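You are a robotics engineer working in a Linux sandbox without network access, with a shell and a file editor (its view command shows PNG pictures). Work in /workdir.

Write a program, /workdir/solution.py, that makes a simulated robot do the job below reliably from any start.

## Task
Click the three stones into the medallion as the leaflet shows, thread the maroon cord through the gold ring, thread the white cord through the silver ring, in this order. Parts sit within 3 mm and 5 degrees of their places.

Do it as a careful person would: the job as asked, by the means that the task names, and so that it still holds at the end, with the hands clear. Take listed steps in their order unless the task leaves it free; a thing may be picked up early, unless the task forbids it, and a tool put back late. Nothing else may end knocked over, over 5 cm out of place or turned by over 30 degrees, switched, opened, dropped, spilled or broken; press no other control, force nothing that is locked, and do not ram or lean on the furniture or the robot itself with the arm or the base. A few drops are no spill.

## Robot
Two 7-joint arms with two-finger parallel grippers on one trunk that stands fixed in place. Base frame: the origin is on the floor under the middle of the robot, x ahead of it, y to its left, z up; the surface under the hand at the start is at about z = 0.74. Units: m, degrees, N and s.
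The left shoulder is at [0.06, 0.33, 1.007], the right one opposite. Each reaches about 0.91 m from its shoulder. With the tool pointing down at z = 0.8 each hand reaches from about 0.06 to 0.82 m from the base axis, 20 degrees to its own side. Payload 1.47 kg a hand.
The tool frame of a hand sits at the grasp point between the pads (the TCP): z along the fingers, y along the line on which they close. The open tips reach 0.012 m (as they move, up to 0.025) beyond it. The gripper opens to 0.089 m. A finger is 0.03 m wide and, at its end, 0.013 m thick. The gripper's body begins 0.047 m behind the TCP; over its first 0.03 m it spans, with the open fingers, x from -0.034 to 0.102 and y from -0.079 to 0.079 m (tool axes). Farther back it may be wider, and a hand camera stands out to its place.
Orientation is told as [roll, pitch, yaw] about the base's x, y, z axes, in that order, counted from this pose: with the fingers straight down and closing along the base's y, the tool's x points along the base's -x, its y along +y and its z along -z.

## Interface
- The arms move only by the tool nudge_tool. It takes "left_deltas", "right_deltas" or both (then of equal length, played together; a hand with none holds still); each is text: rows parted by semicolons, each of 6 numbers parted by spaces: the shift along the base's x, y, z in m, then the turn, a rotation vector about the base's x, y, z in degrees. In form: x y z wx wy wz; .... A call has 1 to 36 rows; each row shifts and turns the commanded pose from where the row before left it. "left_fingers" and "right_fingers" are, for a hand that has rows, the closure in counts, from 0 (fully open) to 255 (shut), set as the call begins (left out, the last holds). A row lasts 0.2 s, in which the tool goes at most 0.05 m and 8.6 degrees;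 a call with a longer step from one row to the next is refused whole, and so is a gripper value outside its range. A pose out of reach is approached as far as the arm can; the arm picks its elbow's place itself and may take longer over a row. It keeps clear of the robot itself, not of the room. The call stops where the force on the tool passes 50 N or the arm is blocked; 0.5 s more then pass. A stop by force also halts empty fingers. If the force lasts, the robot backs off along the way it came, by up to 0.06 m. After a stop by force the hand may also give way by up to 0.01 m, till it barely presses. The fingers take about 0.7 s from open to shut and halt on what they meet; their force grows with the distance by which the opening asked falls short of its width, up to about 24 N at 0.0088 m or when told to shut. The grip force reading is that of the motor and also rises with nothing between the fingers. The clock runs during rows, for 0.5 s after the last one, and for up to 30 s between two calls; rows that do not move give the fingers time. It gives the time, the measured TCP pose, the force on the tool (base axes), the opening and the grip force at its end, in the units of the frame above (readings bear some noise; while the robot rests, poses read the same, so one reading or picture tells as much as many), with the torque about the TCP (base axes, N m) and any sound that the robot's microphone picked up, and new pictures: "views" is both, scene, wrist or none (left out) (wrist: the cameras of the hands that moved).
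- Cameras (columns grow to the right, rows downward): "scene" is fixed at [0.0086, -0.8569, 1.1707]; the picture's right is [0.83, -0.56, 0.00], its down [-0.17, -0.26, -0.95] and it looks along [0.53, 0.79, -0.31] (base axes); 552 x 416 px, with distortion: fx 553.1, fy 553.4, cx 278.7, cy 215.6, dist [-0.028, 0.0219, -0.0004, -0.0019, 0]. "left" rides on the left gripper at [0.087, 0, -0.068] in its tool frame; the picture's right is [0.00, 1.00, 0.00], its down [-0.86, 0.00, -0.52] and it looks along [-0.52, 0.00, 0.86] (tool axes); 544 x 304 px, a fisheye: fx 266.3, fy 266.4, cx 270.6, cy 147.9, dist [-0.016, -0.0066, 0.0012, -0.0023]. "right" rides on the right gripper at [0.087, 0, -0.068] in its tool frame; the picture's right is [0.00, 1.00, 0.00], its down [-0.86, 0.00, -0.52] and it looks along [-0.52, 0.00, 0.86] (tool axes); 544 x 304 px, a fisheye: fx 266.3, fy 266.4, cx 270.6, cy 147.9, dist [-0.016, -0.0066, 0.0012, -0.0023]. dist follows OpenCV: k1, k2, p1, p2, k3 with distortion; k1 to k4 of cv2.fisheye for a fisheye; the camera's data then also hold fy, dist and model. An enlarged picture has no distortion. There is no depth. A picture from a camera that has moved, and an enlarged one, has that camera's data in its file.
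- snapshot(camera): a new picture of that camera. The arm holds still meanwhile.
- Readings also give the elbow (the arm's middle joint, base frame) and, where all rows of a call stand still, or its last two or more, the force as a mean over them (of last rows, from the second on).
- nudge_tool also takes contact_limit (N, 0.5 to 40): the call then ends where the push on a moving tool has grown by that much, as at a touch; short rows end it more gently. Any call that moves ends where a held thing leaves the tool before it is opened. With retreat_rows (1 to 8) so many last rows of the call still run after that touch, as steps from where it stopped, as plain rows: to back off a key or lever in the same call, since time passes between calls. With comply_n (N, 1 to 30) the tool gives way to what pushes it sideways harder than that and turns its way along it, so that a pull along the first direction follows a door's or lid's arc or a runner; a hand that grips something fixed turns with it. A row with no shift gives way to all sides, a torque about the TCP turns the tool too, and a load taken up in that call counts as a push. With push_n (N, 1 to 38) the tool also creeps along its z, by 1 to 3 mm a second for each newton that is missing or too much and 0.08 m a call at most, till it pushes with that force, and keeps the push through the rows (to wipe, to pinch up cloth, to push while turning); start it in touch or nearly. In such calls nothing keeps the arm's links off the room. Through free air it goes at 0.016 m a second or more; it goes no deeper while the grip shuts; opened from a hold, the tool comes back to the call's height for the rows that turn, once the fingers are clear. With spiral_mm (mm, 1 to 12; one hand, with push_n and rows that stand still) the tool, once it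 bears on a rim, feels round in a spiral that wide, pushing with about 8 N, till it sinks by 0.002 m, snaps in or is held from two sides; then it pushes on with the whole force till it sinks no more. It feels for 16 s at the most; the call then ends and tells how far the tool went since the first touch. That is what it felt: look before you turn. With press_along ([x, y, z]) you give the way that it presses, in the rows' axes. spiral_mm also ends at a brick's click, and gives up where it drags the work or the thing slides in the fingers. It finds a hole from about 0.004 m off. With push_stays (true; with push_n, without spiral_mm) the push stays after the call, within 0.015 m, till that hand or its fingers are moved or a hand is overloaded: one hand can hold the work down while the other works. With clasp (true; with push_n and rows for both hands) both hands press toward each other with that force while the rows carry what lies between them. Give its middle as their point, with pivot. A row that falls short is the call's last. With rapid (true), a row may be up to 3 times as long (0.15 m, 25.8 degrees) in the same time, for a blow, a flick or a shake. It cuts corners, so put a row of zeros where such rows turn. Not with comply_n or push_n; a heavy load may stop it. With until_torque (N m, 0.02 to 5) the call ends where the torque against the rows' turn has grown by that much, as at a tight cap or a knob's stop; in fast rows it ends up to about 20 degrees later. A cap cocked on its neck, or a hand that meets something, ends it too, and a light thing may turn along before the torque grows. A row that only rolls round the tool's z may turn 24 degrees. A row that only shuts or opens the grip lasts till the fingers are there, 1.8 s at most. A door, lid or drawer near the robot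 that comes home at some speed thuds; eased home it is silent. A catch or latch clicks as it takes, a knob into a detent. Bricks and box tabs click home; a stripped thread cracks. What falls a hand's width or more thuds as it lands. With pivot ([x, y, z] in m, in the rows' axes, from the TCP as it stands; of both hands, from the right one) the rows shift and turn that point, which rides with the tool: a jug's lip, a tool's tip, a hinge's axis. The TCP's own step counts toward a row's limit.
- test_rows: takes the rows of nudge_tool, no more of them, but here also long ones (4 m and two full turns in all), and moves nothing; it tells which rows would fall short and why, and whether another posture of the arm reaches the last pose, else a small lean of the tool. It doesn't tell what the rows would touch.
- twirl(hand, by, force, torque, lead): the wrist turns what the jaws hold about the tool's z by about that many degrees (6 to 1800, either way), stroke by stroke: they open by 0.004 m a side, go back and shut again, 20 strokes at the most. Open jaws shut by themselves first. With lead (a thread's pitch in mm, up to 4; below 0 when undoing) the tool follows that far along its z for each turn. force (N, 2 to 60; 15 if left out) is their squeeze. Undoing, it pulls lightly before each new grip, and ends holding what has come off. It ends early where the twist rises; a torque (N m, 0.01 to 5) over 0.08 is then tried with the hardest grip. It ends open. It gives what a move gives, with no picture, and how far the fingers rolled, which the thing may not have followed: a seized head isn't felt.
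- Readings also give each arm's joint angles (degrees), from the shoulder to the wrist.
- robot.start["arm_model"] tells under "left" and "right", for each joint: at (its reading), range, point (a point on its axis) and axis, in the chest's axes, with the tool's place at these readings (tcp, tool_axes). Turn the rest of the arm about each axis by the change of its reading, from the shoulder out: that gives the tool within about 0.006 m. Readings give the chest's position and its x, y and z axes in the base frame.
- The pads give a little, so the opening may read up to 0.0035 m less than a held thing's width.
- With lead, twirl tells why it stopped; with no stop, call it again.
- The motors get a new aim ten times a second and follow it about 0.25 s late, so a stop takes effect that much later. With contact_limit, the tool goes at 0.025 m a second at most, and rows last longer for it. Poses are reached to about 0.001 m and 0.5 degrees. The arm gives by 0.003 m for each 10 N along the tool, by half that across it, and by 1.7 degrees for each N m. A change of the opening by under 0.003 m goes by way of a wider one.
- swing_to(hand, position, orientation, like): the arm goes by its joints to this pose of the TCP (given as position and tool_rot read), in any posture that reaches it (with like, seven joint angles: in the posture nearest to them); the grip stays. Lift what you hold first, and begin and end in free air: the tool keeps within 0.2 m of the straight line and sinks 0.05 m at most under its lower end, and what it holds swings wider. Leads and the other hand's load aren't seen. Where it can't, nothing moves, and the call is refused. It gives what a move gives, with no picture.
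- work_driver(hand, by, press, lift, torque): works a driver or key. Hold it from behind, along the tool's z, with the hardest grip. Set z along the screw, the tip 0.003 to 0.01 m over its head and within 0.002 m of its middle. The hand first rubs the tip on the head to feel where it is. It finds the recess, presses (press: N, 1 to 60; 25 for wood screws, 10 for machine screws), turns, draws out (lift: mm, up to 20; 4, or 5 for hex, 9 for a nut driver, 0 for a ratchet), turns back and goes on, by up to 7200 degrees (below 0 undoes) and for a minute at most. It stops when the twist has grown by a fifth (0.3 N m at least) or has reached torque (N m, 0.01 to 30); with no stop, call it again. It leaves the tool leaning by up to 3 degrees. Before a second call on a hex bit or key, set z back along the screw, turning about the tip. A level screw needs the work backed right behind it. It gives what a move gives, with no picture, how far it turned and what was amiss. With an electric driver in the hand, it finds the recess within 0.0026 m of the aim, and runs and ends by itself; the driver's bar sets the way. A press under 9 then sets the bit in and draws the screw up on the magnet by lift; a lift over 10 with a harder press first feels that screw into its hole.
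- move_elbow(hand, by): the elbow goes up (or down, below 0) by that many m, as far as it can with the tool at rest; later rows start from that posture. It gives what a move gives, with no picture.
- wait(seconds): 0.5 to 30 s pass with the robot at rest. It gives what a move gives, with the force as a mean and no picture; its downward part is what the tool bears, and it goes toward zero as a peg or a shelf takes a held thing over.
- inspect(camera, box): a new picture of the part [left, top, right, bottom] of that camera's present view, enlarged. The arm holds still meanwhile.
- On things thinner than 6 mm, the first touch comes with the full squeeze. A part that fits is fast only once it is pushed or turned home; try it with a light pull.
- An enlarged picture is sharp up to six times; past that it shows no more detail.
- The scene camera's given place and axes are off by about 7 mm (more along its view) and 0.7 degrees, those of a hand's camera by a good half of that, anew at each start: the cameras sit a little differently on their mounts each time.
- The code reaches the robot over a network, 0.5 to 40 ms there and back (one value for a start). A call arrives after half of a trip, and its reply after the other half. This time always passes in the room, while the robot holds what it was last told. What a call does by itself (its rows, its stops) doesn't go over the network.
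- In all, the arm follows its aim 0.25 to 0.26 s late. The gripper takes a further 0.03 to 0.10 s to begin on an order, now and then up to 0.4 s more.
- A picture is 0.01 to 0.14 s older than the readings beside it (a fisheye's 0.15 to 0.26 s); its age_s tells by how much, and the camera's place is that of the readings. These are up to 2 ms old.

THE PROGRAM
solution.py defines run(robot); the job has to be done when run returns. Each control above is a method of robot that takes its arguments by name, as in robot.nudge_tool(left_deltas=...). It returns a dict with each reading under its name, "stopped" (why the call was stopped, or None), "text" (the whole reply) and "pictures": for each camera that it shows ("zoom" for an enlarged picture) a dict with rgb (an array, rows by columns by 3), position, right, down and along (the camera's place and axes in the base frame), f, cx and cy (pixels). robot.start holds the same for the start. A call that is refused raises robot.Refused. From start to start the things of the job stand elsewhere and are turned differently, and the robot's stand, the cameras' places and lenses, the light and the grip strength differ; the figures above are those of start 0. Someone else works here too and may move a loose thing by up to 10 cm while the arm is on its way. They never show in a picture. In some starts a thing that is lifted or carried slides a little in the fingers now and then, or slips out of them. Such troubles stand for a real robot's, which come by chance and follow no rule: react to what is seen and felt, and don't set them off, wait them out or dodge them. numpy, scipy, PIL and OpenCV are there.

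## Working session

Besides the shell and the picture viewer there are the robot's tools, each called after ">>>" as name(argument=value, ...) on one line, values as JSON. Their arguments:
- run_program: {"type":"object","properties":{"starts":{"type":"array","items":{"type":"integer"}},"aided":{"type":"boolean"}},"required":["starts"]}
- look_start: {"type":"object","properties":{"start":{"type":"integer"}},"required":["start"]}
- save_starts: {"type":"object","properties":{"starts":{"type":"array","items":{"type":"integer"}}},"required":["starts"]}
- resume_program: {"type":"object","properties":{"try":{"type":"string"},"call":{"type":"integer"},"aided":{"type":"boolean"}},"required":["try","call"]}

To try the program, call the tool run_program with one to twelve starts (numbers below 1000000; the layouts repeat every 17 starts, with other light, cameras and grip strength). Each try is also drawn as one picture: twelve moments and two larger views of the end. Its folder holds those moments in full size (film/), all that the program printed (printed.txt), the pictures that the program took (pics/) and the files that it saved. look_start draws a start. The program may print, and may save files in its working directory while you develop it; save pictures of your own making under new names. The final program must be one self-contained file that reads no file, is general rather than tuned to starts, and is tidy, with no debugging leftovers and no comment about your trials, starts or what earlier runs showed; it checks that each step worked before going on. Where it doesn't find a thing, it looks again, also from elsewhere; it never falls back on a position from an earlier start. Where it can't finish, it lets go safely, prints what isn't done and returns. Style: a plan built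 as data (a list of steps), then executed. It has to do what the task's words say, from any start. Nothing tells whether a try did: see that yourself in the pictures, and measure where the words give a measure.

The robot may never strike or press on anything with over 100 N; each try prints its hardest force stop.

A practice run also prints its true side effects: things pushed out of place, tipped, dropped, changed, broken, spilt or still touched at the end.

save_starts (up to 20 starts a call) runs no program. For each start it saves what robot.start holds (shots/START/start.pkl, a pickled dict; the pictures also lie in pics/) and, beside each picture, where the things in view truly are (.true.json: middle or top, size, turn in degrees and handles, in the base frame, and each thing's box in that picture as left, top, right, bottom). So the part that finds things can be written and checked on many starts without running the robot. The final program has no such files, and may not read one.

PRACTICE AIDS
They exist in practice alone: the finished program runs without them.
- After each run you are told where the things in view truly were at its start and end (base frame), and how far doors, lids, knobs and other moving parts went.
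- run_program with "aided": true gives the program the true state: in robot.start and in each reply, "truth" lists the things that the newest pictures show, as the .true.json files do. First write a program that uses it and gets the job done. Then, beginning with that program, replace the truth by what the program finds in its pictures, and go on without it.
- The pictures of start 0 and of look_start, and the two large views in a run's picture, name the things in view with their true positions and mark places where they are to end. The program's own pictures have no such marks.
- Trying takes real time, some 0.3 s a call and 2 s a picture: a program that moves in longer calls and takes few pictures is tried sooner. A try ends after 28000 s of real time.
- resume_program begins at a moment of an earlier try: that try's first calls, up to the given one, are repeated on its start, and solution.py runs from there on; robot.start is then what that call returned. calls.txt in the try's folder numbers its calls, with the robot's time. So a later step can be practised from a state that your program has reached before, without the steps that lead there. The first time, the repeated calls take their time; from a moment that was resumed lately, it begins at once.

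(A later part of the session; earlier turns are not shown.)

View /tmp/v0.png

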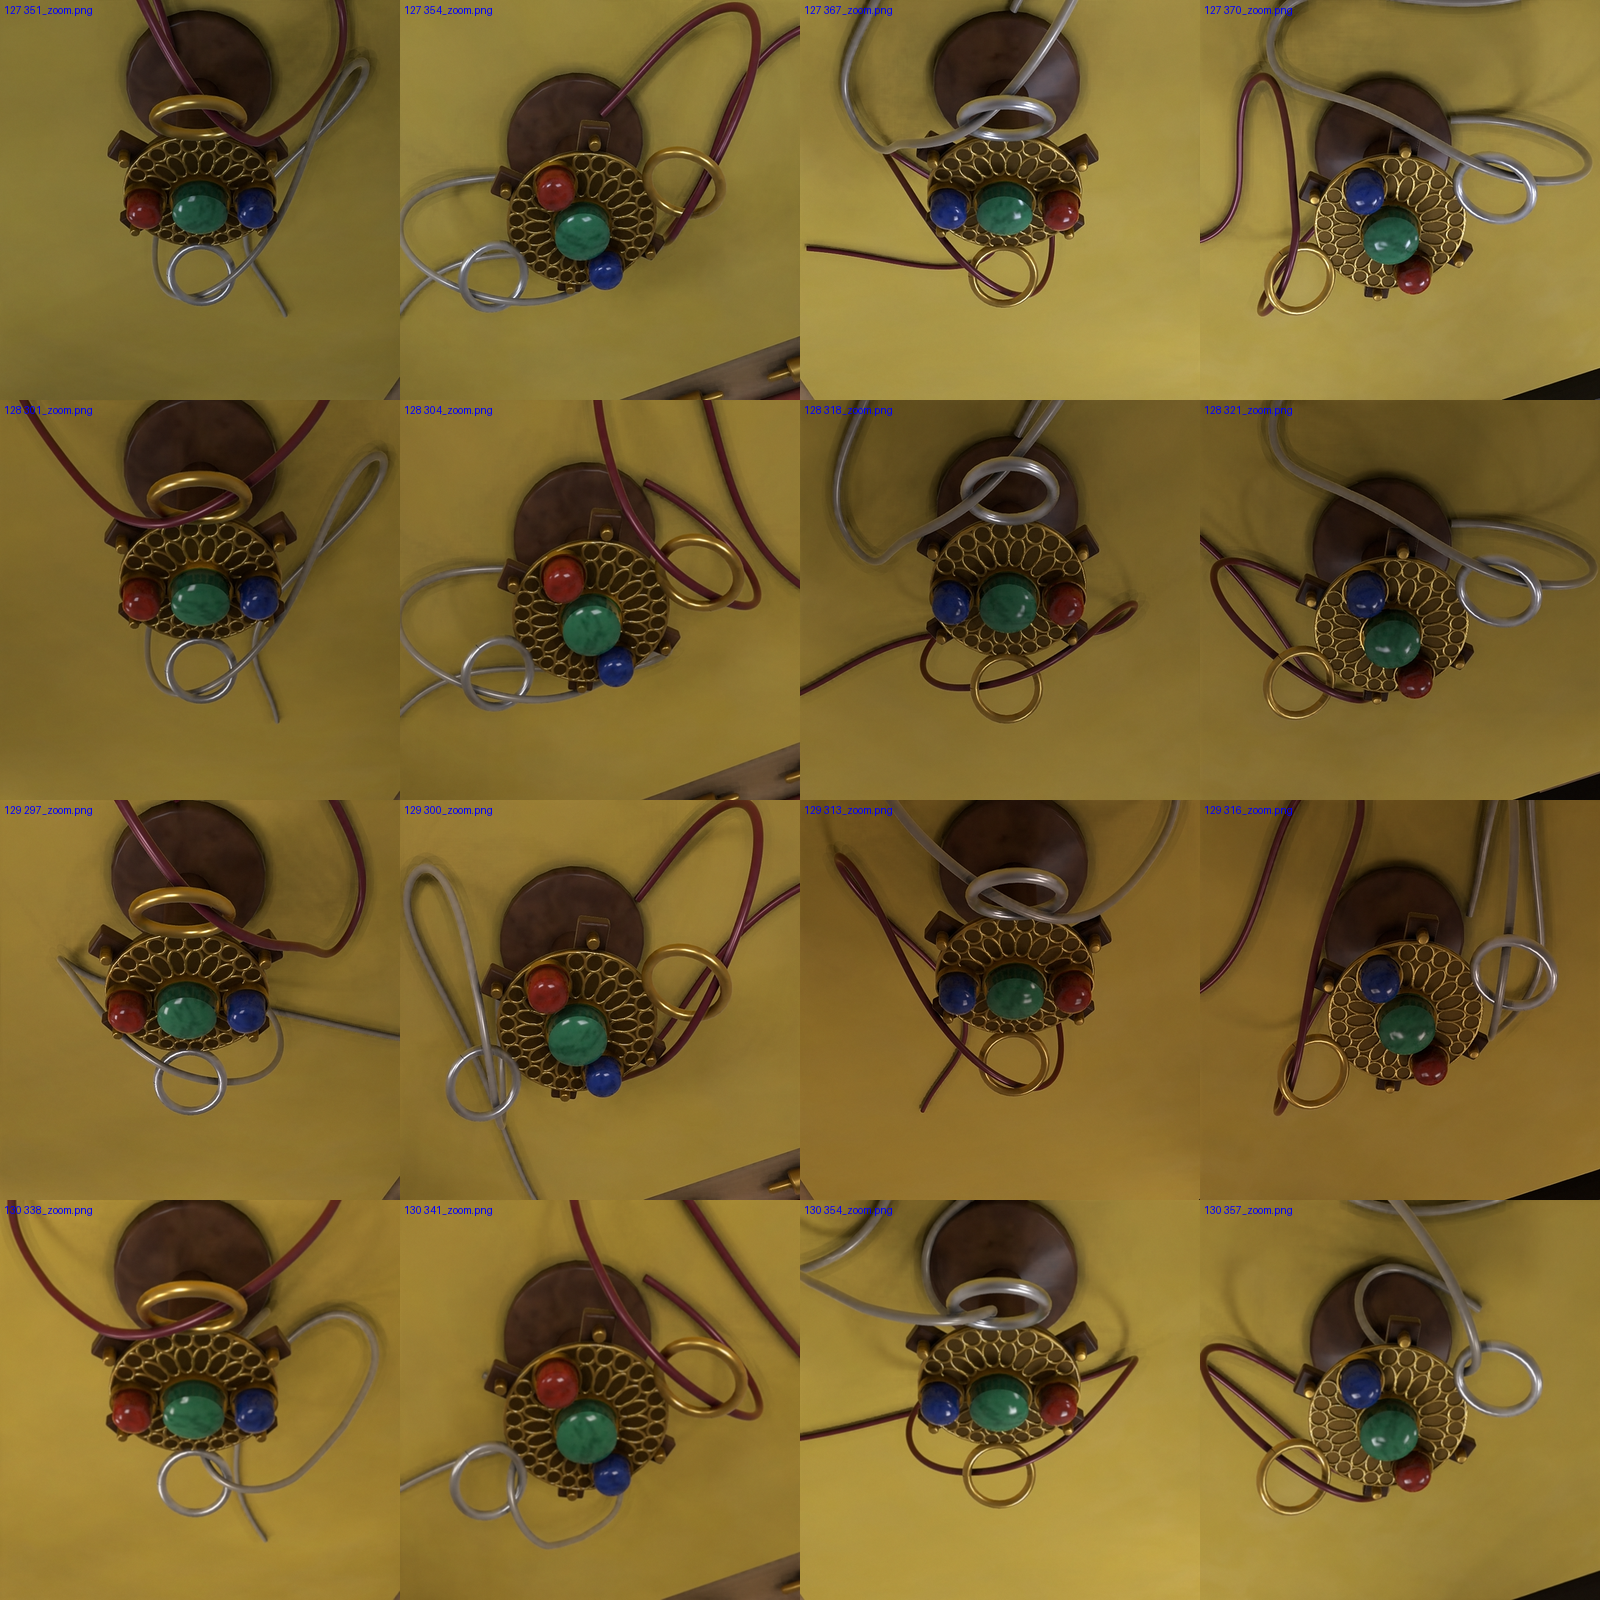

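View /tmp/v1.png

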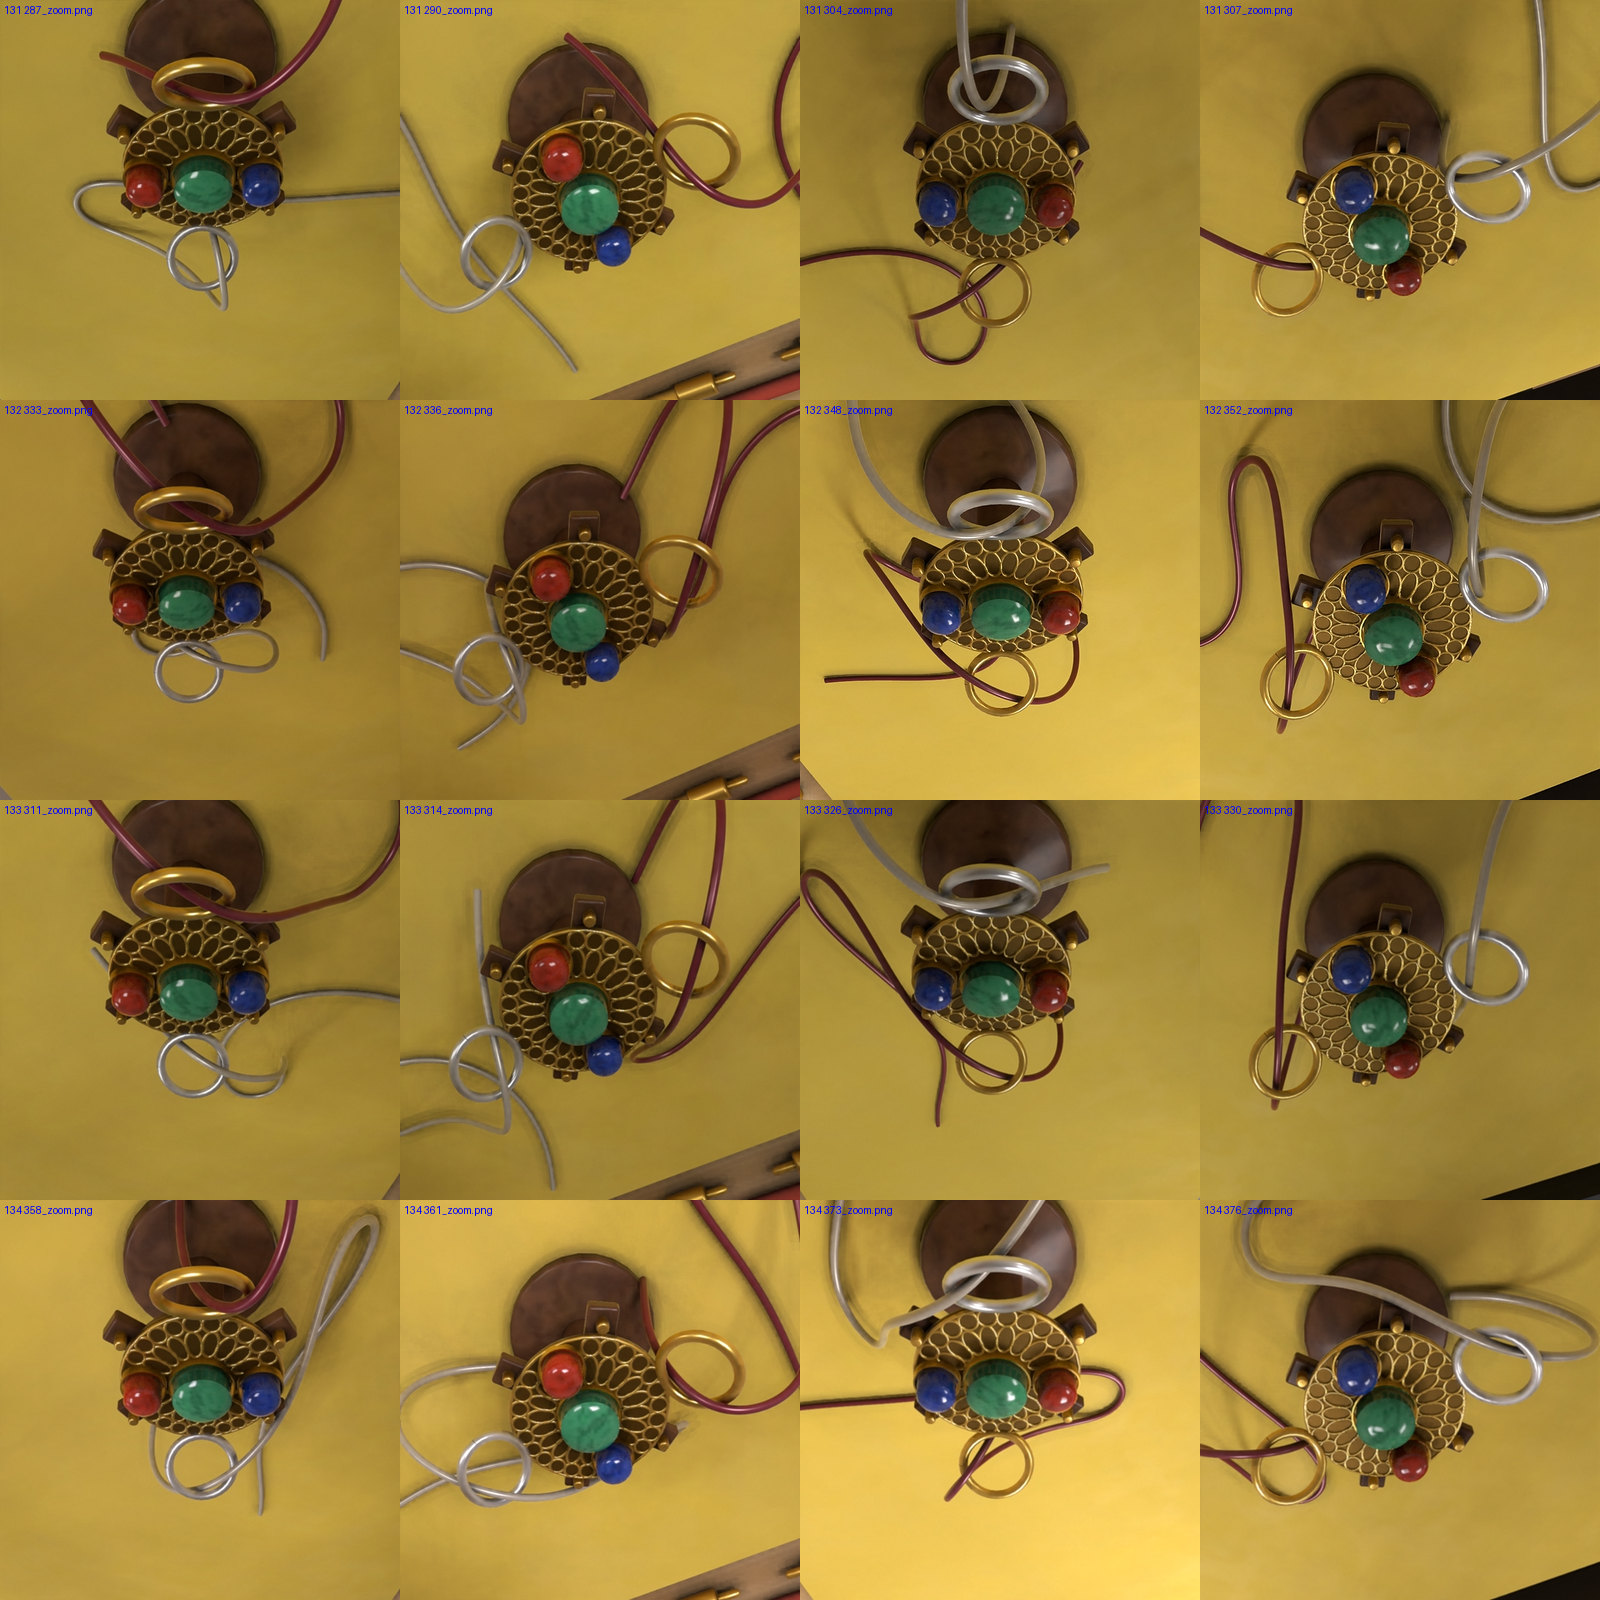

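View /tmp/v2.png

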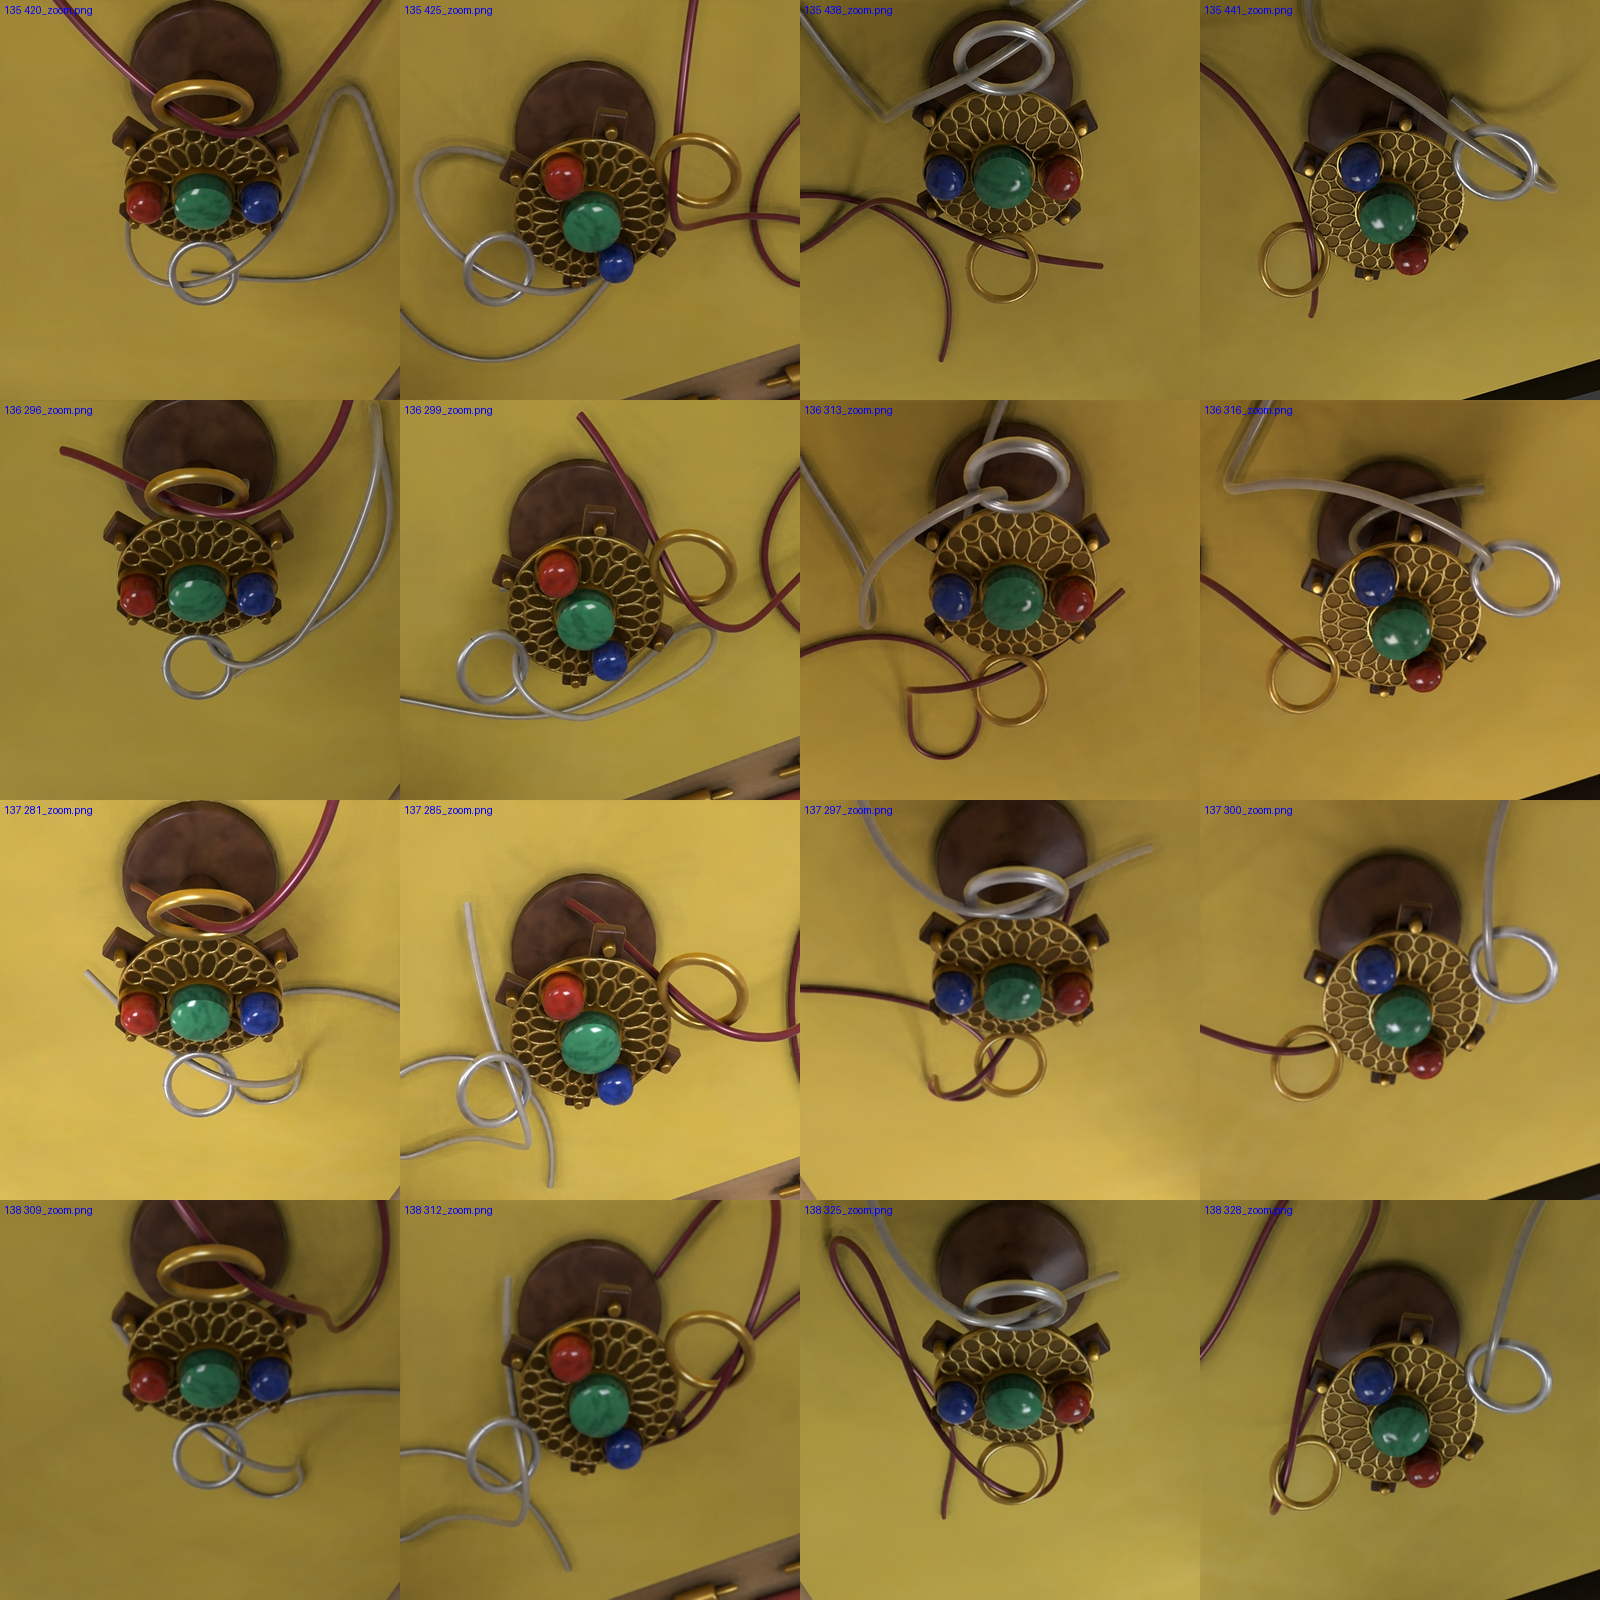

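```bash
cd /workdir && diff solution.py runs/041_start138/solution.py && echo same_as_tested; grep -nE "DEV|note\(|open\(|pickle|truth|_REC|imread|np\.load|time\.sleep" solution.py; grep -nE "^(import|from) " solution.py; python -m pyflakes solution.py 2>/dev/null
```

```text
same_as_tested
6:from contextlib import contextmanager, suppress
7:from dataclasses import dataclass
8:from functools import cached_property
9:from itertools import product
11:import cv2
12:import numpy as np
13:from scipy.ndimage import binary_fill_holes, map_coordinates
14:from scipy.optimize import least_squares
15:from scipy.spatial.transform import Rotation
```

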